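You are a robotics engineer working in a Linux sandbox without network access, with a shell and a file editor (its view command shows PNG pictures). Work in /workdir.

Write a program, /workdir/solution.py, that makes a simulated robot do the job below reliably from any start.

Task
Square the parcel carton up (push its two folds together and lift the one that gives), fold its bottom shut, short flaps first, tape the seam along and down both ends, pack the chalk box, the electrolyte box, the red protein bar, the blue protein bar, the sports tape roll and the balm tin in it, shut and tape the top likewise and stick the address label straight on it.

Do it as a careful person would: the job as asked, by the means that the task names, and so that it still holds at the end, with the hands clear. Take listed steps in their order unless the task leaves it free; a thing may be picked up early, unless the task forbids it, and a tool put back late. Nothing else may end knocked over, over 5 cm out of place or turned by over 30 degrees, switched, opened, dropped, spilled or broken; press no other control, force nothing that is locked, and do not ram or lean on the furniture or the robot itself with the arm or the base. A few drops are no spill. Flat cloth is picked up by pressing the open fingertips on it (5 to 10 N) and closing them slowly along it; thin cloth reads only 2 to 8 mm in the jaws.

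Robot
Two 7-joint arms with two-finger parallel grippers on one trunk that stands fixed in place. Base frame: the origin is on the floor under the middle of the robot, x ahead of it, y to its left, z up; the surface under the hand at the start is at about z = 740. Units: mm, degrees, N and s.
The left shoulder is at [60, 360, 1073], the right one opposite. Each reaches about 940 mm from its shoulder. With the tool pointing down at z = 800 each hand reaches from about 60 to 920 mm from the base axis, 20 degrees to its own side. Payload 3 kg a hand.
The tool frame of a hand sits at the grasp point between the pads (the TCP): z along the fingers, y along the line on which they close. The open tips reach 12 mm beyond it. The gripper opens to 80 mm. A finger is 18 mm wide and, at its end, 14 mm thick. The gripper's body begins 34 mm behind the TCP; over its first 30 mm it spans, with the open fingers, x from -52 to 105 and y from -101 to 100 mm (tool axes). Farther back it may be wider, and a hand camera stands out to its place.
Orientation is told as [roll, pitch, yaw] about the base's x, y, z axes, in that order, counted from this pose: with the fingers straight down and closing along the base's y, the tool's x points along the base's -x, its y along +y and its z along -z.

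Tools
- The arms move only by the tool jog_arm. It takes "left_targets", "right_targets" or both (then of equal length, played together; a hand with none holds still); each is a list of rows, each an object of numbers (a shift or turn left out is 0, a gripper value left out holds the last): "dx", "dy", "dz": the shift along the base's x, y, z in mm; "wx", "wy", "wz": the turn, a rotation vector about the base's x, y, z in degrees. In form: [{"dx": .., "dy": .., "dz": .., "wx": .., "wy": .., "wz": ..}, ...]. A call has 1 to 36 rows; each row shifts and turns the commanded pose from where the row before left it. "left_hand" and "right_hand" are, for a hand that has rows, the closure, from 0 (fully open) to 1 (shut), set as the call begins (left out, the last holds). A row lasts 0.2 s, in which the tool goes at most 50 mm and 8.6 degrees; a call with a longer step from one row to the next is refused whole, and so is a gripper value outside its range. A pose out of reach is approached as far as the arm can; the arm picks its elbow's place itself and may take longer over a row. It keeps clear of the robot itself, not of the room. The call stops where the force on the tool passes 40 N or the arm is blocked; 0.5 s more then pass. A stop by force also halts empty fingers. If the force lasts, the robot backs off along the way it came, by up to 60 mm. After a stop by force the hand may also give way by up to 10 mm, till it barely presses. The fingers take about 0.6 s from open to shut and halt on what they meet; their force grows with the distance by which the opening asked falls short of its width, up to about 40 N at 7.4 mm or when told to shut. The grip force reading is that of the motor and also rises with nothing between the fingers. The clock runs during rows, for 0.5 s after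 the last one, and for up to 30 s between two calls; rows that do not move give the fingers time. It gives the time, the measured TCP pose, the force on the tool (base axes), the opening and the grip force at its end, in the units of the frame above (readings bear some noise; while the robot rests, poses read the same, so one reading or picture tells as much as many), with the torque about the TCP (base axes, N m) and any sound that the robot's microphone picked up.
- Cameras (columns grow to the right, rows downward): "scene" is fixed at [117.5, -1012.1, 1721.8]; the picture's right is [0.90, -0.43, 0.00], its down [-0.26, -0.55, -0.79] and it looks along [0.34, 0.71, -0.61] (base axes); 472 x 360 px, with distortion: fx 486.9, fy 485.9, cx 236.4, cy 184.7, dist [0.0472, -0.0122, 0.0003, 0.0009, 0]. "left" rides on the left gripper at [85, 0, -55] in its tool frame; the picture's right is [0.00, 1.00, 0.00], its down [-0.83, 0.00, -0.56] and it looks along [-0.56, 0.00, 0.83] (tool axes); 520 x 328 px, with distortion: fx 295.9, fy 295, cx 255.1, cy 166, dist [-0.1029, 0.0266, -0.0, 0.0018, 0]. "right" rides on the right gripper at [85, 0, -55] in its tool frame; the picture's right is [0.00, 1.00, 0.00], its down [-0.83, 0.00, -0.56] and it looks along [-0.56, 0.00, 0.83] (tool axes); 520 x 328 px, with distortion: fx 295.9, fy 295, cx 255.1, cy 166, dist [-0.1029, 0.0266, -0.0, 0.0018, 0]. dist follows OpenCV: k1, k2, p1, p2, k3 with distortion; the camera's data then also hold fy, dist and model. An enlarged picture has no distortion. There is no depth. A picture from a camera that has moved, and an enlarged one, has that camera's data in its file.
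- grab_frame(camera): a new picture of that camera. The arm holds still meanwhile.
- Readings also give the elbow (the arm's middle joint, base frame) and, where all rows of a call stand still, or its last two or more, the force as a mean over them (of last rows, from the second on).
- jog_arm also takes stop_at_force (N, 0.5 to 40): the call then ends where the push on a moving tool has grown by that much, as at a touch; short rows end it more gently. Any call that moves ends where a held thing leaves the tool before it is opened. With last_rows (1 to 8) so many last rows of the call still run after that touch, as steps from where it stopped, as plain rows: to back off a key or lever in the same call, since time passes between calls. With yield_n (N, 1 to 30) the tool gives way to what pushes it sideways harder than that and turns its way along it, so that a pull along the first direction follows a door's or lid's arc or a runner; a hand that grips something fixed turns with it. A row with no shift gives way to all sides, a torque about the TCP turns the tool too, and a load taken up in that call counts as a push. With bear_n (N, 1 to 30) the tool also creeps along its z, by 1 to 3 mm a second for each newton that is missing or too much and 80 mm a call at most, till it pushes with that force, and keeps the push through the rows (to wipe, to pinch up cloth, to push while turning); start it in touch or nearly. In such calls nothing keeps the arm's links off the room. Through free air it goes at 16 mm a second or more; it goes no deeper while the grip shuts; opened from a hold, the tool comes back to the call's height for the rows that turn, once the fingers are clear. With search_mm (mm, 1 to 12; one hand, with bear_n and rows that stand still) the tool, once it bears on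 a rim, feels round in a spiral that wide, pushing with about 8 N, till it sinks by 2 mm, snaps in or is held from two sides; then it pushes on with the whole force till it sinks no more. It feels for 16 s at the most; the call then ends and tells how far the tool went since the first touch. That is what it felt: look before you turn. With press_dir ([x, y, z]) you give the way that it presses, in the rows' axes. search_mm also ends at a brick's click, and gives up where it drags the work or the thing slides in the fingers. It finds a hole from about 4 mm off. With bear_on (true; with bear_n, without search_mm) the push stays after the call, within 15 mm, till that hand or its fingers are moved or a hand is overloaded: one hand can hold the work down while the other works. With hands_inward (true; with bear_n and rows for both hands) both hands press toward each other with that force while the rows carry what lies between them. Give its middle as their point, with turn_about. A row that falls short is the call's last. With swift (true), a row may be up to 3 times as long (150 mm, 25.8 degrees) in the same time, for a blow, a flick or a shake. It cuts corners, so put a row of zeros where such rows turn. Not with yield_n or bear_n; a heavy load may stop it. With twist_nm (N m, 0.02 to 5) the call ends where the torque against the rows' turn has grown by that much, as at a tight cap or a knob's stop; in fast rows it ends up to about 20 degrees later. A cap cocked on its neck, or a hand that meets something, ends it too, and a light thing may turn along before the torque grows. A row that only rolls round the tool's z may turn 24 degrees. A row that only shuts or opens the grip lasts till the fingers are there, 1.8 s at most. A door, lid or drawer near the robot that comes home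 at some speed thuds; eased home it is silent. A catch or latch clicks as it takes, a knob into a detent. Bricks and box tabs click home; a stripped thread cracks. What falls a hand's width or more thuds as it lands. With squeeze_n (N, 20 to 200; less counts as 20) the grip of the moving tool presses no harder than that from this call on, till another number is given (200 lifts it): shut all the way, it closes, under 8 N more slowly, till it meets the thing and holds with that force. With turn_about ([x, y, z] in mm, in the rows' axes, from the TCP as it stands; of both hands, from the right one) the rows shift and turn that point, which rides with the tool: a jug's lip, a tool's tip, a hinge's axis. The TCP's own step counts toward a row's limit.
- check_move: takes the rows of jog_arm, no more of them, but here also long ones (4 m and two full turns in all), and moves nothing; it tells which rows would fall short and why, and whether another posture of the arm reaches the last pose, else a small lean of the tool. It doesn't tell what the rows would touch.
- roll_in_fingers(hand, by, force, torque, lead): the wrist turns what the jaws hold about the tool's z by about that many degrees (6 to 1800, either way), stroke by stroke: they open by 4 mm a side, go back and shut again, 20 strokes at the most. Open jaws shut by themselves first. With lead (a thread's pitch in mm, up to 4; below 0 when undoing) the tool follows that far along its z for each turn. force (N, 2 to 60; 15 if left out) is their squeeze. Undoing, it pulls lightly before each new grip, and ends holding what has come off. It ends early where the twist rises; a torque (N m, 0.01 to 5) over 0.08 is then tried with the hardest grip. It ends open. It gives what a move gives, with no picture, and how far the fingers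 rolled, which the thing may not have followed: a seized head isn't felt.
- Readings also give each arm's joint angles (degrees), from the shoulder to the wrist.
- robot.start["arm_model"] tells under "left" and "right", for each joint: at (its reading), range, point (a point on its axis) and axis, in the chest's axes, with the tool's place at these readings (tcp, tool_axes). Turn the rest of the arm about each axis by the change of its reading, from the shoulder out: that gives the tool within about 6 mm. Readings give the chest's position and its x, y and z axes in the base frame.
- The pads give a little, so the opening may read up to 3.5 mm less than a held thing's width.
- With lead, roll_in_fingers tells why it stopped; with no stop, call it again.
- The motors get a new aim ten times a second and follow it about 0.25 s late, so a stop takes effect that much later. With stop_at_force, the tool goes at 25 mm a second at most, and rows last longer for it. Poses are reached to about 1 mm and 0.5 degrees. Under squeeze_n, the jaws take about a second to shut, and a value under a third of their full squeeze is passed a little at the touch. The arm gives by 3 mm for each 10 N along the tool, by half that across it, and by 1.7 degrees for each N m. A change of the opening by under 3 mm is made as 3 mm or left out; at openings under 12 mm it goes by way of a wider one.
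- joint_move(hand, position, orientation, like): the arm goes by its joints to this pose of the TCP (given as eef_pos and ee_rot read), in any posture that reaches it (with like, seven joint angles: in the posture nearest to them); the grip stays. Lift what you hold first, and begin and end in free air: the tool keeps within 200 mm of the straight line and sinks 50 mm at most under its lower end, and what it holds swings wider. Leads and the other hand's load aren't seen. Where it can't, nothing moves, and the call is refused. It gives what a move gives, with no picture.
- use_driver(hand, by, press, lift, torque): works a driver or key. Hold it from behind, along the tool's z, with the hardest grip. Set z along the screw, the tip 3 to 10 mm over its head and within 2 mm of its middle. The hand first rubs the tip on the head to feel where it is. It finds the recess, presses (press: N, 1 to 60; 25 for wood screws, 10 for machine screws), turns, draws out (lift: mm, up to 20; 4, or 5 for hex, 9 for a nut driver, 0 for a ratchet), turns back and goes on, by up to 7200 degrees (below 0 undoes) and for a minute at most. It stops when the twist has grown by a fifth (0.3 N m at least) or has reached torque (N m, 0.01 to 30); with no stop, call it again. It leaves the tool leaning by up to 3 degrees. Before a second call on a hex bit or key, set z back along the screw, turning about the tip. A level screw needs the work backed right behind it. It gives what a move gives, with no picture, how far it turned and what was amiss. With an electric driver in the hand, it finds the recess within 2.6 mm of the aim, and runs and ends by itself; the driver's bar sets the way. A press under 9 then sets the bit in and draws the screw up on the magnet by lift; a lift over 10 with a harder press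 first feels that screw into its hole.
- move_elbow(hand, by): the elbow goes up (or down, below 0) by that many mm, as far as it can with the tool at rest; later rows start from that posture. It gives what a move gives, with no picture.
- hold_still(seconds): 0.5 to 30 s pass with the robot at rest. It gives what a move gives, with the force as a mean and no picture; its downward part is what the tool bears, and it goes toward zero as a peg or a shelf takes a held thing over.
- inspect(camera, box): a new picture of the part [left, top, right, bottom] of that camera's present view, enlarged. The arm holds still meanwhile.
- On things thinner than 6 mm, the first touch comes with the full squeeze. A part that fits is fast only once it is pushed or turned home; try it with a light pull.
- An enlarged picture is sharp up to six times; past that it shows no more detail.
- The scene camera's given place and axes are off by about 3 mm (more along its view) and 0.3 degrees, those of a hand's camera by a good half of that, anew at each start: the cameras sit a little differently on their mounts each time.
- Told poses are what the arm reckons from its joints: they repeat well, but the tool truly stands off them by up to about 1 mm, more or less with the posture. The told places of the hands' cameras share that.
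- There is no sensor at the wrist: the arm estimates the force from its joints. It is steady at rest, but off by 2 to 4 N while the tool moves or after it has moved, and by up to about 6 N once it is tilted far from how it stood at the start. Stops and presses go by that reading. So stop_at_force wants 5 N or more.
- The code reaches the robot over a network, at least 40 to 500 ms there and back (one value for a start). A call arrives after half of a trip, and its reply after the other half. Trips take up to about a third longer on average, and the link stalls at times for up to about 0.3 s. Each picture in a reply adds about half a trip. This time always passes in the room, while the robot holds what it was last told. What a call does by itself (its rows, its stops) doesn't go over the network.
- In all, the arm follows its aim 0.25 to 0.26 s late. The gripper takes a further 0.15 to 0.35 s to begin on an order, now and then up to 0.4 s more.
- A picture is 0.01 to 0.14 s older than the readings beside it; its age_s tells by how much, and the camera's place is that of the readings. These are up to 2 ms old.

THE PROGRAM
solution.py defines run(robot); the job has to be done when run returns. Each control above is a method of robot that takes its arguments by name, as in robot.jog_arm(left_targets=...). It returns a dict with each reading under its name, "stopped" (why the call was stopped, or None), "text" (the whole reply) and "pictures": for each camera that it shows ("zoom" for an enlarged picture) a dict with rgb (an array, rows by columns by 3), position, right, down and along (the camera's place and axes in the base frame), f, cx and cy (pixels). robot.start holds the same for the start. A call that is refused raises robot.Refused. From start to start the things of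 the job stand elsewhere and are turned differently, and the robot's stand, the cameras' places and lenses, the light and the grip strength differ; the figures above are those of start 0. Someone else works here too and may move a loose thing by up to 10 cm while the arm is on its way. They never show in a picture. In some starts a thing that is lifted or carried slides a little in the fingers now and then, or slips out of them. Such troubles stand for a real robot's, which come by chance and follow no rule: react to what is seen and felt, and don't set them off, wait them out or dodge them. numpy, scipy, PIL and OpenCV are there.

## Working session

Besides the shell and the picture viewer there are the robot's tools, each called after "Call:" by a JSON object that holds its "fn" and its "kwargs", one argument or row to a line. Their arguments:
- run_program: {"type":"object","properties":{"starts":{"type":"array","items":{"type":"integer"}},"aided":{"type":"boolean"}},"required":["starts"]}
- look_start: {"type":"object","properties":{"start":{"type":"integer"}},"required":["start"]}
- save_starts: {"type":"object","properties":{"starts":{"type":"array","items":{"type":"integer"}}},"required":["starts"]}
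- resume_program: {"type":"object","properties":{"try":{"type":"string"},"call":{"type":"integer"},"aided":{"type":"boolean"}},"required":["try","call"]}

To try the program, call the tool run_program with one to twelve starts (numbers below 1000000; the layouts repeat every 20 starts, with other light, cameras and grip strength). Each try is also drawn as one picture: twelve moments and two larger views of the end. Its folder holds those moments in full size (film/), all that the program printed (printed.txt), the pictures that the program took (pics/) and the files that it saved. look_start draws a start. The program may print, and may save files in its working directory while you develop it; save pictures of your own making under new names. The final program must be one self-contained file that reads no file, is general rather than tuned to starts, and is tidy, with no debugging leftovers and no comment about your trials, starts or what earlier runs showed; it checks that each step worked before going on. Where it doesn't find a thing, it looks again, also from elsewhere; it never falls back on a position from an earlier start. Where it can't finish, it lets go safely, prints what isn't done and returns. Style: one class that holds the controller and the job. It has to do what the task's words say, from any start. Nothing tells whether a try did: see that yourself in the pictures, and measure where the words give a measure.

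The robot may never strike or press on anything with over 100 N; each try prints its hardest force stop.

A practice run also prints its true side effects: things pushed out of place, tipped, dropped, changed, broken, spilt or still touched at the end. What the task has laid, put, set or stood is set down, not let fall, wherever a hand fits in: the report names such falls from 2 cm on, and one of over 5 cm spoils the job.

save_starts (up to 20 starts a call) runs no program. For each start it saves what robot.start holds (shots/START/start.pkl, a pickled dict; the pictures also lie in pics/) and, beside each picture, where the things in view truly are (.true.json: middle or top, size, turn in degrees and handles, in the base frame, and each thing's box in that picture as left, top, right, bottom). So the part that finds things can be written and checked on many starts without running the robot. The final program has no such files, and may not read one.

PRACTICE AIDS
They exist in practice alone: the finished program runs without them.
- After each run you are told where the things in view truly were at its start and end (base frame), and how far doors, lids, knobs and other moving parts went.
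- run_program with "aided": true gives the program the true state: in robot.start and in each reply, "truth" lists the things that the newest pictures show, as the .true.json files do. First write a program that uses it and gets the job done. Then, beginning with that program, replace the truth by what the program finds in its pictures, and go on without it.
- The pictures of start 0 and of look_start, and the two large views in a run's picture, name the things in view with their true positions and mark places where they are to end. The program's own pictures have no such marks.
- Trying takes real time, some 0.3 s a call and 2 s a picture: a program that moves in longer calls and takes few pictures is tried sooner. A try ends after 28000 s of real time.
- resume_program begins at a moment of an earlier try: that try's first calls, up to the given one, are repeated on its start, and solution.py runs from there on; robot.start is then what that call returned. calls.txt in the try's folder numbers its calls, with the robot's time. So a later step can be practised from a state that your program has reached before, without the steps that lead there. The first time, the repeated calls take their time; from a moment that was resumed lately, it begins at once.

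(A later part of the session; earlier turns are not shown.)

```bash
cd /workdir && sed -n 1,420p src/d_job.py
```

```text
class Packer:
    """Drives the robot through the job."""

    def __init__(self, robot):
        self.robot = robot
        self.last = robot.start
        chest = np.array(self.last["chest position"], float)
        self.arms = {h: read_arm(self.last["arm_model"][h], chest) for h in HANDS}
        self.aim = {h: self.pose(h) for h in HANDS}         # where each hand was last told to go
        self.loads = {}                                     # what each hand carries
        self.dropped = set()                                # the items that may have got into the carton
        self.fallen = set()                                 # what has slipped out and has not been seen since
        self.cameras = {}
        self.things = dict(THINGS)
        self.poses = {}                                     # where each thing on the table was seen last
        self.site = BEST_SITE                               # where the carton is worked on
        self.corners = None                                 # of the table
        self.gun_home = None                                # where the gun belongs, while it is away from there
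        self.gun_seat = None                                # where it was lifted last
        self.taped = False                                  # whether a strip is laid and has yet to be checked

    def steps(self):
        return [("find the things", self.survey),
                ("make room", self.make_room),
                ("open the carton", self.open_up),
                ("square it", self.square_up),
                ("fold the bottom shut", partial(self.fold, ON_LEGS)),
                ("tape the bottom", partial(self.seal, ON_LEGS)),
                ("keep the room free", self.make_room),
                ("turn the carton over", self.turn_over),
                *[("pack the " + name, partial(self.pack, name)) for name in ITEMS],
                ("fold the top shut", partial(self.fold, UPRIGHT)),
                ("tape the top", partial(self.seal, UPRIGHT)),
                ("take the label", self.take_label),
                ("stick the label on", self.stick_label),
                ("put the tape gun back", self.return_gun)]

    def run(self):
        steps = self.steps()
        for k, (what, step) in enumerate(steps):
            self.trace("== " + what)
            for last_try in (False, False, False, True):
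                try:
                    step()
                    break
                except (Trouble, self.robot.Refused) as why:
                    print(f"Trouble in trying to {what}: {why}")
                    self.trouble()
                    self.get_clear(last_try)
            else:
                return print("Not done: " + ", ".join(what for what, _ in steps[k:]) + ".")
        print("The parcel is packed, taped and labelled.")

    def get_clear(self, for_good):
        """Draws the hands back and sets their loads down, so that a step can begin anew; the label stays in hand."""
        def unload(hand):
            if self.holds(hand) and (for_good or self.loads[hand].name != "label"):
                self.put_back(hand)

        for clear in (self.back_off, unload, self.park):
            for hand in reversed(HANDS):
                try:
                    clear(hand)
                except (Trouble, self.robot.Refused) as why:
                    print(f"The {hand} hand does not get clear: {why}")

    # ---- moving ----

    def pose(self, hand):
        turn = Rotation.from_euler("xyz", self.last[hand + "_ee_rot"], degrees=True)
        return np.array(self.last[hand + "_eef_pos"], float), turn.as_matrix() @ DOWN

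    def opening(self, hand):
        return float(self.last[hand + "_opening"])

    def joints(self, hand):
        return np.radians(self.last[hand + "_joint angles"])

    def move(self, step=45, turn=8, jaws=None, may_stop=False, **options):
        """Takes the hands through lists of poses together; jaws gives openings in mm. Tells why it stopped, if so."""
        ways = {h: options.pop(h) for h in HANDS if h in options}
        ways = {h: way if isinstance(way, list) else [way] for h, way in ways.items()}
        paths = {h: [self.aim[h]] for h in ways}
        for k in range(max(map(len, ways.values()))):
            goals = {h: way[min(k, len(way) - 1)] for h, way in ways.items()}
            n = max(between(paths[h][-1], goals[h], step, turn) for h in ways)
            for h in ways:
                paths[h] += blend(paths[h][-1], goals[h], n)
        for h, opening in (jaws or {}).items():
            options[h + "_hand"] = float(np.clip(1 - opening / 80, 0, 1))
        for k in range(0, len(next(iter(paths.values()))) - 1, 36):
            for h, path in paths.items():
                options[h + "_targets"] = [self.row(a, b) for a, b in zip(path[k:k + 36], path[k + 1:k + 37])]
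            self.last = self.robot.jog_arm(**options)
            short = [line for line in self.last["text"].splitlines() if "out of reach" in line or "would meet" in line]
            why = self.last["stopped"] or "".join(short)
            if why:
                self.aim.update({h: self.pose(h) for h in ways})
                if may_stop:
                    return why
                raise Trouble(why)
        self.aim.update({h: path[-1] for h, path in paths.items()})
        return None

    @staticmethod
    def row(a, b):
        turn = Rotation.from_matrix(b[1] @ a[1].T).as_rotvec(degrees=True)
        return dict(zip(("dx", "dy", "dz", "wx", "wy", "wz"), map(float, np.r_[b[0] - a[0], turn])))

    def nudge(self, hand, by, **options):
        return self.move(**{hand: shifted(self.aim[hand], by)}, **options)

    def set_jaws(self, hand, opening, rows=4, **options):
        """Opens or shuts the jaws, waits for them and gives their opening."""
        self.move(**{hand: [self.aim[hand]] * rows}, jaws={hand: opening}, **options)
        return self.opening(hand)

    def wait(self, seconds):
        self.last = self.robot.hold_still(seconds=float(seconds))

    def room(self, points, *ignored):
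        """How far points keep from the things on the table."""
        gaps = [distance(points, self.things[name].bodies, pose)
                for name, pose in self.poses.items() if name not in ignored]
        return np.min([np.full(points.shape[:-1], 1e3), *gaps], axis=0)

    def hand_room(self, hand, pose, opening, *ignored):
        points = np.vstack([pose[0] + hull(opening) @ pose[1].T, wrist(pose, self.arms[hand].points[0])])
        return self.room(points, *ignored).min()

    def raised(self, hand, pose, height):
        """A pose that much higher and, where the arm would have to fold tightly, farther from the shoulder."""
        wrist = (pose[0] - 210 * pose[1][:, 2] - self.arms[hand].points[0]) * (1, 1, 0)
        outward = max(0, 360 - np.linalg.norm(wrist)) * np.interp(height, [45, 130], [0, 1])
        return shifted(pose, Z * height + unit(wrist) * outward)

    def other_arm(self, hand):
        other = HANDS[hand == "left"]
        return skeleton(self.arms[other], self.joints(other)[None])[0]

    def plan(self, hand, path, like=None):
        """The room that an arm has along a path, and the posture to begin it in; like asks for one of that kind."""
        def gap(limbs):
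            apart = np.linalg.norm(limbs[:, :, None] - other, axis=3).min((1, 2))
            return np.minimum(apart - 120, self.room(limbs[:, :16]).min(1) - 45)

        other = self.other_arm(hand)[slice(None) if like is None else slice(2, 6)]
        near = self.joints(hand) if like is None else np.radians(like)
        return best_posture(self.arms[hand], path, near, gap, like is not None)

    def outline(self, hand):
        """Points on a hand and on its load, in the tool's axes."""
        return np.vstack([hull(self.opening(hand)), *[self.loads[h].points for h in self.loads if h == hand]])

    def clearance(self, hand, q):
        """How far a hand and its load keep, in each posture, from the things on the table and from the arms."""
        tcp, R = forward(self.arms[hand], q)[:2]
        points = tcp[:, None] + self.outline(hand) @ R.transpose(0, 2, 1)
        limbs = np.vstack([self.other_arm(hand), skeleton(self.arms[hand], q[:1])[0, 2:6]])
        gaps = np.min([points[..., 2] - TABLE - 40, self.room(points), cKDTree(limbs).query(points)[0] - 70], axis=0)
        return np.minimum(gaps.min(1), self.room(skeleton(self.arms[hand], q)[:, 10:26]).min(1) - 50)

    def detour(self, hand, start, goal):
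        """Postures that lead from start to goal, with a bulge where the even way would graze something."""
        arm, rng = self.arms[hand], np.random.default_rng(0)
        wanted = min(35, *self.clearance(hand, np.array([start, goal]))) - 5

        def spare(bulges):
            vias = [np.clip(start + (goal - start) * k + bulges, arm.low + 0.1, arm.high - 0.1) for k in (0.2, 0.8)]
            stops = [start + 0 * bulges, *vias, goal + 0 * bulges]
            q = np.concatenate([np.linspace(a, b, n) for a, b, n in zip(stops, stops[1:], (6, 14, 6))])
            return self.clearance(hand, q.reshape(-1, 7)).reshape(len(q), -1).min(0), np.stack(vias, 1)

        best = np.zeros((1, 7))
        if spare(best)[0][0] > wanted:
            return [goal]
        for spread in (0.3, 0.2, 0.1):
            bulges = np.vstack([best, best + rng.normal(0, spread, (60, 7))])
            room, vias = spare(bulges)
            k = np.argmax(np.minimum(room, wanted) - 15 * np.linalg.norm(bulges, axis=1))
            best = bulges[k:k + 1]
        if room[k] < wanted - 10: self.trace("swing%d" % room[k])
        return [*vias[k], goal]

    def swing(self, hand, path, like=None, jog=False):
        """Goes through free air to the first pose of a path, in a posture that suits the whole path."""
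        if not jog and between(self.aim[hand], path[0], 15, 8) > 1:
            room, posture = self.plan(hand, path, like)
            self.planned(hand, room, path)
            for stop in self.detour(hand, self.joints(hand), posture):
                self.turn_joints(hand, stop)
        self.move(**{hand: path[0]})

    def turn_joints(self, hand, goal, halvings=3):
        """Moves the joints evenly to a posture; a way that the robot finds too curved is taken in parts."""
        tcp, R = forward(self.arms[hand], goal[None])[:2]
        try:
            self.last = self.robot.joint_move(
                hand=hand, position=tcp[0].tolist(), like=np.degrees(goal).tolist(),
                orientation=Rotation.from_matrix(R[0] @ DOWN).as_euler("xyz", degrees=True).tolist())
        except self.robot.Refused as why:
            if not halvings:
                raise Trouble(str(why))
            self.turn_joints(hand, (self.joints(hand) + goal) / 2, halvings - 1)
            return self.turn_joints(hand, goal, halvings - 1)
        self.aim[hand] = self.pose(hand)
        if self.last["stopped"]:
            raise Trouble(self.last["stopped"])

    def park(self, *hands):
        """Takes hands aside, to where they watch the carton."""
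        for hand in hands:
            side = 1 if hand == "left" else -1
            self.swing(hand, [viewpoint(self.site + Z * 150, level(-70 * side), 48, 560)], PARK_POSTURE)

    def back_off(self, hand):
        """Draws a hand back and up from where it works; what it does not carry, it lets go."""
        self.aim[hand] = self.pose(hand)
        self.set_jaws(hand, 0 if hand in self.loads else max(40, self.opening(hand)), may_stop=True)
        if self.aim[hand][0][2] < TABLE + 330:
            self.nudge(hand, -50 * self.aim[hand][1][:, 2] + Z * 10, step=10, may_stop=True)
            self.nudge(hand, Z * 90, step=20, may_stop=True)

    # ---- carrying ----

    def lift(self, hand, name, grip, points, width):
        """Lifts the thing of this width that a hand has gripped; the points outline it in its own axes."""
        seat = self.poses[name]
        self.loads[hand] = Load(name, seat, grip, (placed(points, seat) - grip[0]) @ grip[1], width)
        if not self.holds(hand):
            raise Trouble(f"the {name} is not in the fingers")
        del self.poses[name]
        self.move(**{hand: shifted(grip, Z * 30)}, step=6)
        self.move(**{hand: [self.raised(hand, grip, h) for h in (60, 150)]}, step=20)

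    def holds(self, hand):
        """Tells if a hand has a load; one that has slipped out is to be looked for below the hand."""
        if hand in self.loads and abs(self.opening(hand) - self.loads[hand].width) > 6:
            load = self.loads.pop(hand)
            self.poses[load.name] = load.seat + (self.pose(hand)[0] - load.grip[0]) * (1, 1, 0)
            self.fallen.add(load.name)
        return hand in self.loads

    def release(self, hand, opening):
        self.set_jaws(hand, min(80, opening), squeeze_n=200)
        del self.loads[hand]

    def put_back(self, hand, seat=None):
        """Sets what a hand carries down where it was taken, or else at a pose."""
        load = self.loads[hand]
        seat = load.seat if seat is None else seat
        grip = moved(load.grip, load.seat, seat)
        self.swing(hand, [self.raised(hand, grip, h) for h in (140, 45, 0)])
        self.move(**{hand: [shifted(grip, Z * 60), shifted(grip, Z * 25)]}, step=25)
        self.move(**{hand: shifted(grip, -Z * 2)}, step=3, stop_at_force=12, may_stop=True)
        self.release(hand, load.width + 30)
        self.poses[load.name] = seat
        self.move(**{hand: shifted(grip, Z * 45)}, step=12)
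        self.move(**{hand: self.raised(hand, grip, 130)})

    def drag(self, hand, name, touch, shift):
        """Presses a hand's fingertips on a thing, from the pose where they touch it, and slides that over the table."""
        self.swing(hand, [shifted(touch, Z * 60), touch, shifted(touch, shift)])
        self.move(**{hand: shifted(touch, Z * 20)}, step=20)
        self.move(**{hand: shifted(touch, Z * 4)}, step=4, stop_at_force=14)
        for _ in range(12):
            self.nudge(hand, -Z * 1.2)
            if self.last[hand + "_wrist_force"][2] > 12:
                break
        self.trace("pressed")
        self.nudge(hand, shift, step=5)
        self.trace("slid")
        self.nudge(hand, Z * 50, step=10)
        self.poses[name] = self.poses[name] + shift

    def drag_carton(self, along, height, shift):
        centre, length, _ = self.place("carton")
        tool = lean(length * np.sign(-length[1]), 0)
        self.set_jaws("left", 66)
        self.drag("left", "carton", touching(centre + length * along + Z * height, Z, tool), shift)

    # ---- looking ----

    def snap(self, hand):
        return self.robot.grab_frame(camera=hand)["pictures"][hand]

    def look(self, hand):
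        return sort_colours(self.snap(hand), self.cameras[hand], self.pose(hand), self.opening(hand))

    def place(self, name):
        """A thing's middle on the table, the direction of its length, and the direction to the right of that."""
        x, y, yaw = self.poses[name][:3]
        return vec(x, y, TABLE), level(yaw), level(yaw - 90)

    def expect(self, thing, *shape, at=None):
        """Notes the form that the carton should have now and, if it was moved, its middle and yaw."""
        pose = self.poses["carton"][:3] if at is None else (*at[0][:2], at[1])
        self.things["carton"], self.poses["carton"] = thing, vec(*pose, *shape)

    def sight(self, name, views, rigid=True):
        """Looks for a thing in views, first where it was seen last; notes its pose and tells if it was found."""
        forms = FORMS[name] if name in self.fallen else [self.things[name]]
        tracked = name in self.poses and name not in self.fallen
        nearby = (*fit(views, forms[0], self.poses[name], rigid), forms[0]) if tracked else (0, None, forms[0])
        matches = [nearby] if nearby[0] >= forms[0].least else [
            (quality, pose, form) for form in forms for view in views for quality, pose in search(view, form)
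            if self.room(sight_line(view, pose), name).min() > 0]
        self.seen(name, matches + [nearby], views)
        matches = [match for match in matches if match[0] >= match[2].least]
        if name in ITEMS and nearby[0] > 0.55 and self.is_at(name, nearby[1]):     # dim in the hand's shadow
            matches.append(nearby)
        if matches:
            _, self.poses[name], self.things[name] = max(matches, key=lambda match: match[0])
            self.fallen.discard(name)
        return bool(matches)

    def find(self, name, *hands, rigid=True):
        """Looks for a thing from where these hands are, and if need be with the last of them from elsewhere."""
        if name not in self.fallen and self.sight(name, [self.look(h) for h in hands], rigid):
            return
        hand = hands[-1]
        side = 1 if hand == "left" else -1
        spots = [self.place(name)[0]] if name in self.poses else []
        for spot in spots + [vec(x, y * side, TABLE) for y in (330, 100, 520, -80) for x in (680, 450, 820)]:
            pose = viewpoint(spot, X, np.interp(spot[0], [450, 900], [5, 30]), 500)
            if self.plan(hand, [pose])[0] > 8:
                self.swing(hand, [pose])
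                if self.sight(name, [self.look(hand)], rigid):
                    return
        raise Trouble(f"the {name} is not to be found")

    def is_at(self, name, pose):
        return abs(self.poses[name] - pose)[:3].max() < 12

    def sightings(self, name, *hands):
        """Gives a thing's place, to go toward, again and again till a look from there shows that it has stayed."""
        for _ in range(5):
            before = self.poses[name]
            yield self.place(name)
            self.find(name, *hands)
            if self.is_at(name, before):
                yield self.place(name)
                return
        raise Trouble(f"the {name} does not stay in one place")

    def approach(self, hand, name, grasp):
        """Brings a hand close over a thing and gives its grip; begins anew if the thing moves.

        grasp() picks the grip and the poses that are to follow it.
        """
        for trust in (False, True, True):
            for _ in self.sightings(name, hand):
                seat, (grip, *onward) = self.poses[name], grasp()
                self.swing(hand, [self.raised(hand, grip, h) for h in (130, 45, 0)] + onward)
            self.move(**{hand: shifted(grip, Z * 45)}, stop_at_force=14)
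            if (self.sight(name, [self.look(hand)]) or trust) and self.is_at(name, seat):
                return moved(grip, seat, self.poses[name])
            self.move(**{hand: self.raised(hand, grip, 130)})
        raise Trouble(f"the {name} does not stay in one place")

    def watch(self):
        """Has both hands stand back and look at the carton; gives the numbers of its shape."""
        self.park(*HANDS)
        self.find("carton", *HANDS, rigid=False)
        return self.poses["carton"][3:]

    def survey(self):
        """Looks the table over, calibrates the hands' cameras, finds all things and chooses where to work."""
        shots = {h: [] for h in HANDS}
        for spots in SURVEY:
            self.move(**{h: viewpoint(vec(*spot, TABLE), X, np.interp(spot[0], [450, 900], [5, 25]), 560)
                         for h, spot in zip(HANDS, spots)}, jaws=dict(left=80, right=80))
            for h in HANDS:
                shots[h].append((self.snap(h), self.pose(h)))
        self.cameras = {h: calibrate([picture for picture, _ in shots[h]]) for h in HANDS}
        views = [sort_colours(picture, self.cameras[h], pose, 80) for h in HANDS for picture, pose in shots[h]]
        for name in ("carton", "tape gun", "leaflet", "label", *reversed(ITEMS)):
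            if not self.sight(name, views) and name != "leaflet":
                self.find(name, "left" if name in ITEMS else "right")
        self.corners = table_corners(views)
        self.poses["right bench"] = vec(0, self.corners[0, 1] - 30, 0)
        self.poses["left bench"] = vec(0, self.corners[1, 1] + 100, 180)
        self.choose_site()

    # ---- after a fall ----

    def recover(self, hand, name):
        """Finds a thing that has slipped out of a hand and, if it has landed badly, lays it right."""
        for _ in range(4):
            if name in self.fallen:
                self.set_jaws(hand, 80)
                self.find(name, hand)
            if self.things[name].shape not in (THINGS[name].shape, OVERTURNED.shape):
                self.topple(hand, name)
            elif name == "tape gun" and self.gun_access(self.poses[name]) < -4:
                self.free_gun()
            elif self.things[name] is OVERTURNED:
                self.flip_gun()
            else:
                return
            self.fallen.add(name)
        raise Trouble(f"the {name} does not come to lie the right way")

    def topple(self, hand, name):
        """Tips over a thing that stands on its edge; the fingers rise with it, or it would only slide."""
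        def stroke(toward, camera_behind):
            start = centre + along * ahead - toward * (width + 22) + Z * (height + 4), lean(toward, 0, camera_behind)
            over = toward * (13 + 0.4 * height + 1.3 * width) + Z * (np.hypot(height, 2 * width) - height + 4)
            return [self.raised(hand, start, 130), start, shifted(start, toward * 11), shifted(start, over)]

        def merit(how):
            landing = placed(np.vstack(thing.shape()) * (1, 1, 0.1), self.poses[name]) + how[0] * height
            onto_plate = how[0] @ across * ((thing is NOSE_DOWN) - (thing is ON_EDGE))
            return (min(20, self.plan(hand, stroke(*how))[0]) + min(10, self.hand_room(hand, stroke(*how)[1], 0, name))
                    + min(10, self.room(landing, name).min(), (landing[:, :2] - self.corners[0]).min()) + 5 * onto_plate)

        thing = self.things[name]
        ahead, _, _, width, _, height, _ = thing.bodies[0]
        self.set_jaws(hand, 0)
```

```bash
cd /workdir && sed -n 421,800p src/d_job.py
```

```text
        for centre, along, across in self.sightings(name, hand):
            way = stroke(*max([(side * across, behind) for side in (1, -1) for behind in (True, False)], key=merit))
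            self.swing(hand, way)
        self.move(**{hand: shifted(way[1], Z * 50)})
        self.move(**{hand: way[1:]}, step=5, stop_at_force=14)
        self.trace("toppled")
        self.nudge(hand, Z * 45)

    def gun_access(self, pose):
        """The room that the right hand has at the gun's handle, among the other things and within the arm's reach."""
        room, grip = self.gun_grip(pose)
        if self.things["tape gun"] is OVERTURNED:
            grip = by_the_end(pose, True)
            room = min(6, self.hand_room("right", grip, 60, "tape gun"))
        reach = np.linalg.norm((grip[0] - 210 * grip[1][:, 2] - self.arms["right"].points[0])[:2])
        return min(room, (reach - 240) / 3, (700 - reach) / 3)

    def free_gun(self):
        """Presses on the gun over its roll and slides it to where the hand can take it."""
        def merit(shift):
            points = placed(GUN_HULL * (1, side, 1), pose) + np.linspace(0.4, 1, 4)[:, None, None] * shift
            return (self.gun_access(pose + shift) - 0.03 * np.linalg.norm(shift)
                    + min(10, self.room(points, "tape gun").min(), (points[-1, :12, :2] - self.corners[0]).min()))

        def ease(press):
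            way = [press, shifted(press, shift)]
            return (min(15, self.plan("right", way)[0], *[self.hand_room("right", at, 10, "tape gun") for at in way])
                    - 30 * press[1][2, 2])

        pose, side = self.poses["tape gun"], -1 if self.things["tape gun"] is OVERTURNED else 1
        shift = max((level(a) * d for a in range(0, 360, 20) for d in range(30, 301, 30)), key=merit)
        spot = placed((35, 3 + 5 * side, 58), pose)
        presses = [touching(spot, Z, lean(level(a), tilt)) for a in range(0, 360, 30) for tilt in (0, 25)]
        self.set_jaws("right", 10)
        self.drag("right", "tape gun", max(presses, key=ease), shift)

    def flip_gun(self):
        """Lifts the overturned gun by the end of its handle, so that it hangs, and lays it down on its other side."""
        def way(behind, sense):
            pose, seat = self.poses["tape gun"], self.gun_seat
            grip = by_the_end(pose, behind)
            foot, u = placed((153, -17.5, 0), seat), level(seat[2])
            arc = [(foot - u * 288 * cos(a) + Z * (288 * sin(a) + 29 * cos(a) + max(0, a - 70)),
                    lean(u, 25, not behind)) for a in range(90, -1, -15)]
            halfway = level(pose[2] + (seat[2] - pose[2] + 180) % 360 / 2 - 180 * sense)
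            hanging = [self.raised("right", grip, 350), shifted(arc[0], Z * 70)]
            return [grip, shifted(grip, Z * 45), hanging[0],
                    ((hanging[0][0] + hanging[1][0]) / 2, lean(halfway, 0, behind)), hanging[1], *arc]

        def grasp():
            how[:] = max([(behind, sense) for behind in (True, False) for sense in (0, 1)],
                         key=lambda choice: self.plan("right", way(*choice))[0])
            return way(*how)

        how = []
        self.set_jaws("right", 60)
        self.move(right=self.approach("right", "tape gun", grasp), step=10, stop_at_force=14)
        if not 15 < self.set_jaws("right", 0, 7, squeeze_n=20) < 28:
            raise Trouble("the tape gun is not in the fingers")
        self.fallen.add("tape gun")
        self.move(right=way(*how)[1:3], step=15)
        self.trace("hangs")
        self.move(right=way(*how)[3:6], step=20, turn=5)
        self.trace("turned")
        self.move(right=way(*how)[6:], step=12)
        self.trace("laid")
        self.poses["tape gun"] = self.gun_seat
        self.set_jaws("right", 60, squeeze_n=200)
        self.nudge("right", Z * 60)

    # ---- making room ----

    def choose_site(self):
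        """Picks the place for the carton that suits the arms best and has the least in its way."""
        sites = np.array([(x, y, TABLE) for x in range(440, 620, 5) for y in range(-130, 100, 5)])
        room = self.room(sites[:, None] + WORK_ROOM @ rot(Z, SEAM).T, "carton", "tape gun", *ITEMS).min(1)
        loose = sum(np.interp(leeway(name, self.poses[name], sites), [-1, 0, 12], [-weight, -3, 0])
                    for name, weight in {"tape gun": 16, **dict.fromkeys(ITEMS, 8)}.items())
        x, y = sites.T[:2]
        reach = np.min([x - 475, y + 45, 0.35 * (x - 520) - 18 - y, 600 - x - 0.5 * y, x - self.corners[0, 0] - 140], 0)
        score = (4 * room.clip(None, 4) + room.clip(None, 15) + loose + 4 * reach.clip(None, 0)
                 - 0.002 * ((sites - BEST_SITE) ** 2).sum(1))
        self.site = sites[np.argmax(score)]
        self.trace("site %s room %d reach %d" % (self.site[:2], room[np.argmax(score)], reach[np.argmax(score)]))

    def make_room(self):
        """Sets aside what lies in the way of the work."""
        for hand, name in [("right", "tape gun")] + [("left", name) for name in ITEMS]:
            self.recover(hand, name)
            if leeway(name, self.poses[name], self.site[None])[0] < 0:
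                if name in ITEMS:
                    self.pick(name)
                else:
                    self.take_gun()
                self.put_back(hand, self.free_spot(hand))
                self.trace("aside %s %s" % (name, self.poses[name].round()))

    def free_spot(self, hand):
        """The best pose for the thing that a hand carries: on the table, out of the way and within easy reach."""
        load, base = self.loads[hand], self.arms[hand].points[0]
        outline = (self.outline(hand) @ load.grip[1].T + load.grip[0] - (*load.seat[:2], TABLE)) @ rot(Z, load.seat[2])

        def merit(spot):
            points = placed(outline, spot)
            own = points[-len(load.points):, :2]
            room = min(self.room(points).min(), leeway(load.name, spot, self.site[None])[0],
                       (own - self.corners[0]).min() + 15, (self.corners[1] - own).min(), 35)
            reach = np.linalg.norm((points[0] - base)[:2])
            return room + 3 * min(room, 10) - 0.001 * (reach - 500) ** 2 - 0.05 * abs(spot[2] - load.seat[2])

        def ease(spot):
            grip = moved(load.grip, load.seat, spot)
            return merit(spot) + 2 * min(15, self.plan(hand, [self.raised(hand, grip, 140), grip])[0])

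        spots = [vec(x, base[1] + y, load.seat[2] + turn) for x in range(340, 860, 20) for y in range(-240, 241, 20)
                 for turn in ((0,) if load.name in ITEMS else (-60, -30, 0, 30))]
        best = max(sorted(spots, key=merit)[-12:], key=ease)
        self.trace("spot %.0f %.0f" % (merit(best), ease(best) - merit(best)), None)
        return best

    # ---- erecting the carton ----

    def open_up(self):
        if self.things["carton"] is LYING_TUBE and self.watch()[0] < 10:
            self.expect(FLAT)
        if self.things["carton"] is FLAT or self.poses["carton"][3] < 28:
            self.open_tube()
            if self.watch()[0] < 28:
                raise Trouble("it does not stay open")

    def square_up(self):
        if self.things["carton"] is LYING_TUBE:
            slant = self.poses["carton"][3]
            self.stand_up(0, 1.5 + 87 * sin(slant), 136, STANDING_TUBE, slant + 4)
        for _ in range(3):
            slant, = self.watch()
            if abs(slant - 89) < 6:
                return
            self.true_up(133 if slant < 90 else 60)
        raise Trouble("it does not stay square")

    def open_tube(self):
        """Pushes the folds together, lifts the right one and holds the tube open till the creases keep some set."""
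        first, = self.poses["carton"][3:] if len(self.poses["carton"]) > 3 else [2]

        def slide(angle):
            return 168 * (cos(first) - cos(min(angle, 75)))

        def left(angle, press):
            tilt = np.interp(angle, [42, 60, 75, 88], [0, 12, 29, 39])
            clear = np.interp(angle, [12, 30, 75, 88], [2.2, 4, 4, 14])
            under = max(0, clear + 18 * sin(tilt) - 5) * cos(angle) / sin(angle)
            along = slide(angle) + under - 12 * sin(tilt) - 9 * cos(tilt) + press
            return fold + e * along + Z * (clear + 12 * cos(tilt) + 9 * sin(tilt)), lean(e, tilt)

        def right(angle, press):
            edge = fold + e * (slide(angle) + 240 + 170 * cos(angle)) + Z * (170 * sin(angle) + 1.5)
            return edge + e * (9 - press) + Z * 9, lean(-e, 0)

        def over(height):
            """Both hands above the carton, a little inside its folds."""
            return dict(left=shifted(left(first, 20), Z * (8 + height + 30 * sin(first))),
                        right=shifted(right(first, 20), Z * (8 + height)))

        def squeeze(angles, presses):
            self.move(left=list(map(left, angles, presses)), right=list(map(right, angles, presses)))

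        def wanted_shift():
            """How far the flat carton is to go, off the robot's trunk and the gun, to leave room for the hands."""
            centre, e, across = self.place("carton")
            shifts = across * np.sign(across[0]) * max(0, 440 - centre[0]) - np.outer(range(0, 100, 3), e)
            right_fold = centre + e * 205 + np.outer(np.linspace(-135, 135, 19), across)
            gaps = distance(right_fold + shifts[:, None], THINGS["tape gun"].bodies, self.poses["tape gun"]).min(1)
            return shifts[np.argmax(gaps.clip(None, 35) - np.arange(len(gaps)))] * (first < 10)

        if np.linalg.norm(wanted_shift()) > 8:
            self.drag_carton(0, 10, wanted_shift())
        self.move(**{h: [self.aim[h]] * 3 for h in HANDS}, jaws=dict(left=64, right=6))
        for height in (170, 35):
            for centre, e, _ in self.sightings("carton", *HANDS):
                fold = centre - e * (120 + 85 * cos(first))
                for hand, pose in over(height).items():
                    self.swing(hand, [pose, over(0)[hand]], jog=height < 100)
        if np.linalg.norm(wanted_shift()) > 18:
            raise Trouble("the hands have no room at it")
        self.move(left=[over(5)["left"], shifted(over(5)["left"], -e * 27), left(first, -7)],
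                  right=[over(5)["right"], shifted(over(5)["right"], e * 27), right(first, -7)], step=4)
        self.expect(LYING_TUBE, 36, at=(fold + e * (slide(36) + 120 + 85 * cos(36)), heading(e)))
        angles = np.r_[2, 3, 4, 5, 6, 8, 10, 12, np.linspace(15, 75, 20), 78, 81].clip(first)
        for firm in np.arange(9, 16, 1.5):
            presses = np.interp(angles, [6, 12, 25, 45], [firm, 6, 3, 1.5])
            self.move(left=left(first, presses[0]), right=right(first, presses[0]), step=3)
            if self.last["right_wrist_force"] @ e > 27:
                break
        self.trace("squeezed")
        squeeze(angles[1:], presses[1:])
        self.trace("open")
        self.wait(24)
        squeeze(np.linspace(78, 45, 12), [-2] * 12)
        self.trace("back")
        self.nudge("left", -e * 45, step=4)
        self.move(left=shifted(self.aim["left"], Z * 200), right=shifted(self.aim["right"], Z * 130 + e * 15))

    def stand_up(self, ahead, rise, half, *form):
        """Pinches the upper long flap of the lying carton and turns it up, so that the carton stands at the site.

        The middle of its walls lies ahead of its outline's middle and rises above the table by these lengths,
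        and half is how far it reaches beyond them, away from the robot. It ends in the given form.
        """
        def path(skew, side):
            tool = frame(rot(Z, skew) @ -near, Z * side)
            middle = centre - near * ahead + Z * rise
            grip = middle + e * 35 + near * 112 + Z * (rise - 1.75)
            pinch = grip + Z * max(0, TABLE + 114 - grip[2]), tool
            poses = [shifted(pinch, Z * 150 - tool[:, 2] * 65), shifted(pinch, -tool[:, 2] * 65), pinch]
            for k in np.linspace(0, 1, 13):
                turn = rot(Z, wrap(SEAM - heading(-e)) * k * k) @ rot(-e, 90 * k)
                height = 70 + half * sin(90 * k) + rise * cos(90 * k)
                x, y, _ = middle + (self.site - middle) * k
                at = vec(max(x, self.site[0]), y, TABLE + height)
                poses.append((at + turn @ (grip - middle), turn @ tool))
            return poses + [shifted(poses[-1], -Z * 62)]

        centre, e, near = self.place("carton")
        hand, *how = max((("left", 0, 1), ("left", -15, 1), ("left", 0, -1), ("right", 15, 1), ("right", 0, -1)),
                         key=lambda c: self.plan(c[0], path(*c[1:]))[0])
        self.set_jaws(hand, 80)
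        for centre, e, near in self.sightings("carton", hand, HANDS[hand == "left"]):
            way = path(*how)
            self.swing(hand, way)
        self.move(**{hand: way[1]})
        self.move(**{hand: way[2]}, step=20)
        if not 1 < self.set_jaws(hand, 0) < 8:
            raise Trouble("the flap is not in the fingers")
        self.trace(hand + " pinched")
        self.move(**{hand: way[3:10]}, step=20, turn=5)
        self.expect(*form, at=(self.site, SEAM))
        self.move(**{hand: way[10:]}, step=20, turn=5)
        self.trace("turned")
        self.nudge(hand, -Z * 8, step=3)
        self.set_jaws(hand, 40)
        self.nudge(hand, Z * 50, step=25)
        self.nudge(hand, Z * 50, may_stop=True)
        self.trace("stands")

    def true_up(self, past):
        """Pinches both short flaps of the standing tube and shears it past square, so that it ends square."""
        def pinch(hand, angle, share):
            side = 1 if hand == "left" else -1
            along = rot(Z, wrap(SEAM - heading(s)) * share) @ s
            outward = side * rot(Z, angle - 90) @ along
            middle = centre + (self.site - centre) * share
            return middle + side * 120 * along + 1.5 * outward + Z * 252, frame(-Z, side * outward)

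        self.move(**{h: [self.aim[h]] * 3 for h in HANDS}, jaws=dict(left=70, right=70))
        for centre, s, _ in self.sightings("carton", *HANDS):
            slant = self.poses["carton"][3]
            for h in HANDS:
                self.swing(h, [shifted(pinch(h, slant, 0), Z * 90), pinch(h, slant, 0), pinch(h, past, 1)])
        self.move(**{h: pinch(h, slant, 0) for h in HANDS}, step=15)
        self.move(**{h: [self.aim[h]] * 4 for h in HANDS}, jaws=dict(left=0, right=0))
        self.trace("pinched")
        if all(1 < self.opening(h) < 8 for h in HANDS):
            self.move(**{h: [pinch(h, *at) for at in np.linspace((slant, 0), (past, 1), 24)] for h in HANDS}, step=10)
            self.wait(27 if past > 90 else 3)
            self.move(**{h: [pinch(h, a, 1) for a in np.linspace(past, 87, 12)] for h in HANDS}, step=10)
            self.expect(STANDING_TUBE, 87, at=(self.site, SEAM))
        self.move(**{h: [self.aim[h]] * 4 for h in HANDS}, jaws=dict(left=40, right=40))
        self.move(**{h: shifted(self.aim[h], Z * 80) for h in HANDS})
        self.trace("square")

    # ---- folding ----

    def fold(self, top):
        """Folds the upper end shut, short flaps first; the left hand stays on the long flaps."""
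        if self.things["carton"] is not HALF_OPEN[top]:
            self.expect(OPEN[top], 0, 0, 0, 0)
            self.watch()
            self.fold_short(top)
            self.expect(HALF_OPEN[top], 0, 0)
        self.fold_long(top, *self.watch())

    def fold_short(self, top):
        """Bends both short flaps in at once, well past level, and holds them there till they keep their set."""
        def pose(hand, angle, gap=0):
            inward = -s if hand == "left" else s
            z, outer = inward * sin(42) - Z * cos(42), Z * sin(angle) - inward * cos(angle)
            hinge = centre - inward * 121.5 + far * 22 + Z * (top - 6)
            spot = hinge + np.interp(angle, [0, 70, 135], [70, 58, 42]) * (Z * cos(angle) + inward * sin(angle))
            return touching(spot + (2 + gap) * outer, outer, frame(z, np.cross(z, -far)))

        angles = np.linspace(0, 125, 22)
        self.move(**{h: [self.aim[h]] * 3 for h in HANDS}, jaws=dict(left=0, right=0))
        for centre, s, far in self.sightings("carton", *HANDS):
            for h in HANDS:
                self.swing(h, [shifted(pose(h, 0, 70), Z * 100)] + [pose(h, a) for a in angles[::7]])
        self.move(**{h: [pose(h, 0, 70), pose(h, 0, 20)] for h in HANDS})
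        self.move(**{h: [pose(h, a) for a in angles] for h in HANDS}, step=15)
        self.trace("short")
        self.wait(20)
        self.move(left=shifted(self.aim["left"], Z * 170 + s * 80), right=shifted(self.aim["right"], Z * 170 - s * 80),
                  step=25)
        self.trace("shortoff")

    def astride(self, top, height):
        """The left hand's pose over both long flaps, near the left end of the seam."""
        centre, s, _ = self.place("carton")
        return centre + s * 85 + Z * (top + 14.7 + height), lean(-s, 25)

    def fold_long(self, top, near_angle, far_angle):
        """Holds the short flaps down, creases each long flap by its end and leaves the left hand holding all shut."""
        def hold(height):
            return centre + Z * (top + 7.5 + height), lean(-far, 24, False)

        def pinch(side, angle, out=0):
            turn = rot(s, -angle * side)
            return centre + far * 87 * side + Z * (top - 2) - s * (98 + out) + turn @ Z * 68, turn @ lean(s, 70, False)

        def crease(side, start, end):
            self.move(right=[pinch(side, angle) for angle in np.linspace(start, end, 8)[1:]], step=15)

        def grasp(side, angle):
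            self.move(right=pinch(side, angle, 50), jaws=dict(right=44))
            self.move(right=pinch(side, angle), step=20)
            if not 1 < self.set_jaws("right", 0) < 8:
                raise Trouble("the long flap is not in the fingers")

        def let_go(side, angle):
            self.set_jaws("right", 30)
            self.move(right=pinch(side, angle, 55), step=15)

        self.move(**{h: [self.aim[h]] * 3 for h in HANDS}, jaws=dict(left=80, right=44))
        for centre, s, far in self.sightings("carton", *HANDS):
            self.swing("left", [hold(130), hold(0), self.astride(top, 130), self.astride(top, 0)])
            self.swing("right", [shifted(pinch(-1, 0, 90), Z * 40), *[pinch(k, a) for k in (-1, 1) for a in (0, 68)]])
        grasp(-1, near_angle)
        if near_angle < 20:
            self.move(left=hold(45))
            self.move(left=hold(0), step=8)
            self.trace("hold")
            crease(-1, near_angle, 40)
            self.move(left=shifted(hold(60), s * 10 + far * 15))
        self.move(left=[shifted(hold(130), s * 60 + far * 20), self.astride(top, 130)])
        crease(-1, 40, 68)
        self.wait(15)
        crease(-1, 68, 40)
        let_go(-1, 40)
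        self.poses["carton"][3] = 38
        self.trace("f1")
        grasp(1, far_angle)
        crease(1, far_angle, 68)
        self.wait(5)
        crease(1, 68, 45)
        self.move(left=self.astride(top, 75))
        self.move(left=self.astride(top, 44), step=8)
        self.trace("f2")
        let_go(1, 45)
        self.press_shut(top)
        self.nudge("right", Z * 100 - s * 60)
        self.trace("shut")

    def press_shut(self, top):
        self.move(left=self.astride(top, 0), step=6, jaws=dict(left=66))
        self.move(left=self.astride(top, -7), step=3)
        self.expect(SHUT[top])

    # ---- taping ----

    def seal(self, top):
        """Tapes the seam, puts the gun down and checks the strip."""
        if not self.taped:
            self.recover("right", "tape gun")
            self.hold_shut(top)
            self.take_gun()
            self.tape(top)
            self.taped = True
            self.put_gun_away(top)
        self.taped = False
        self.check_tape(top)
```

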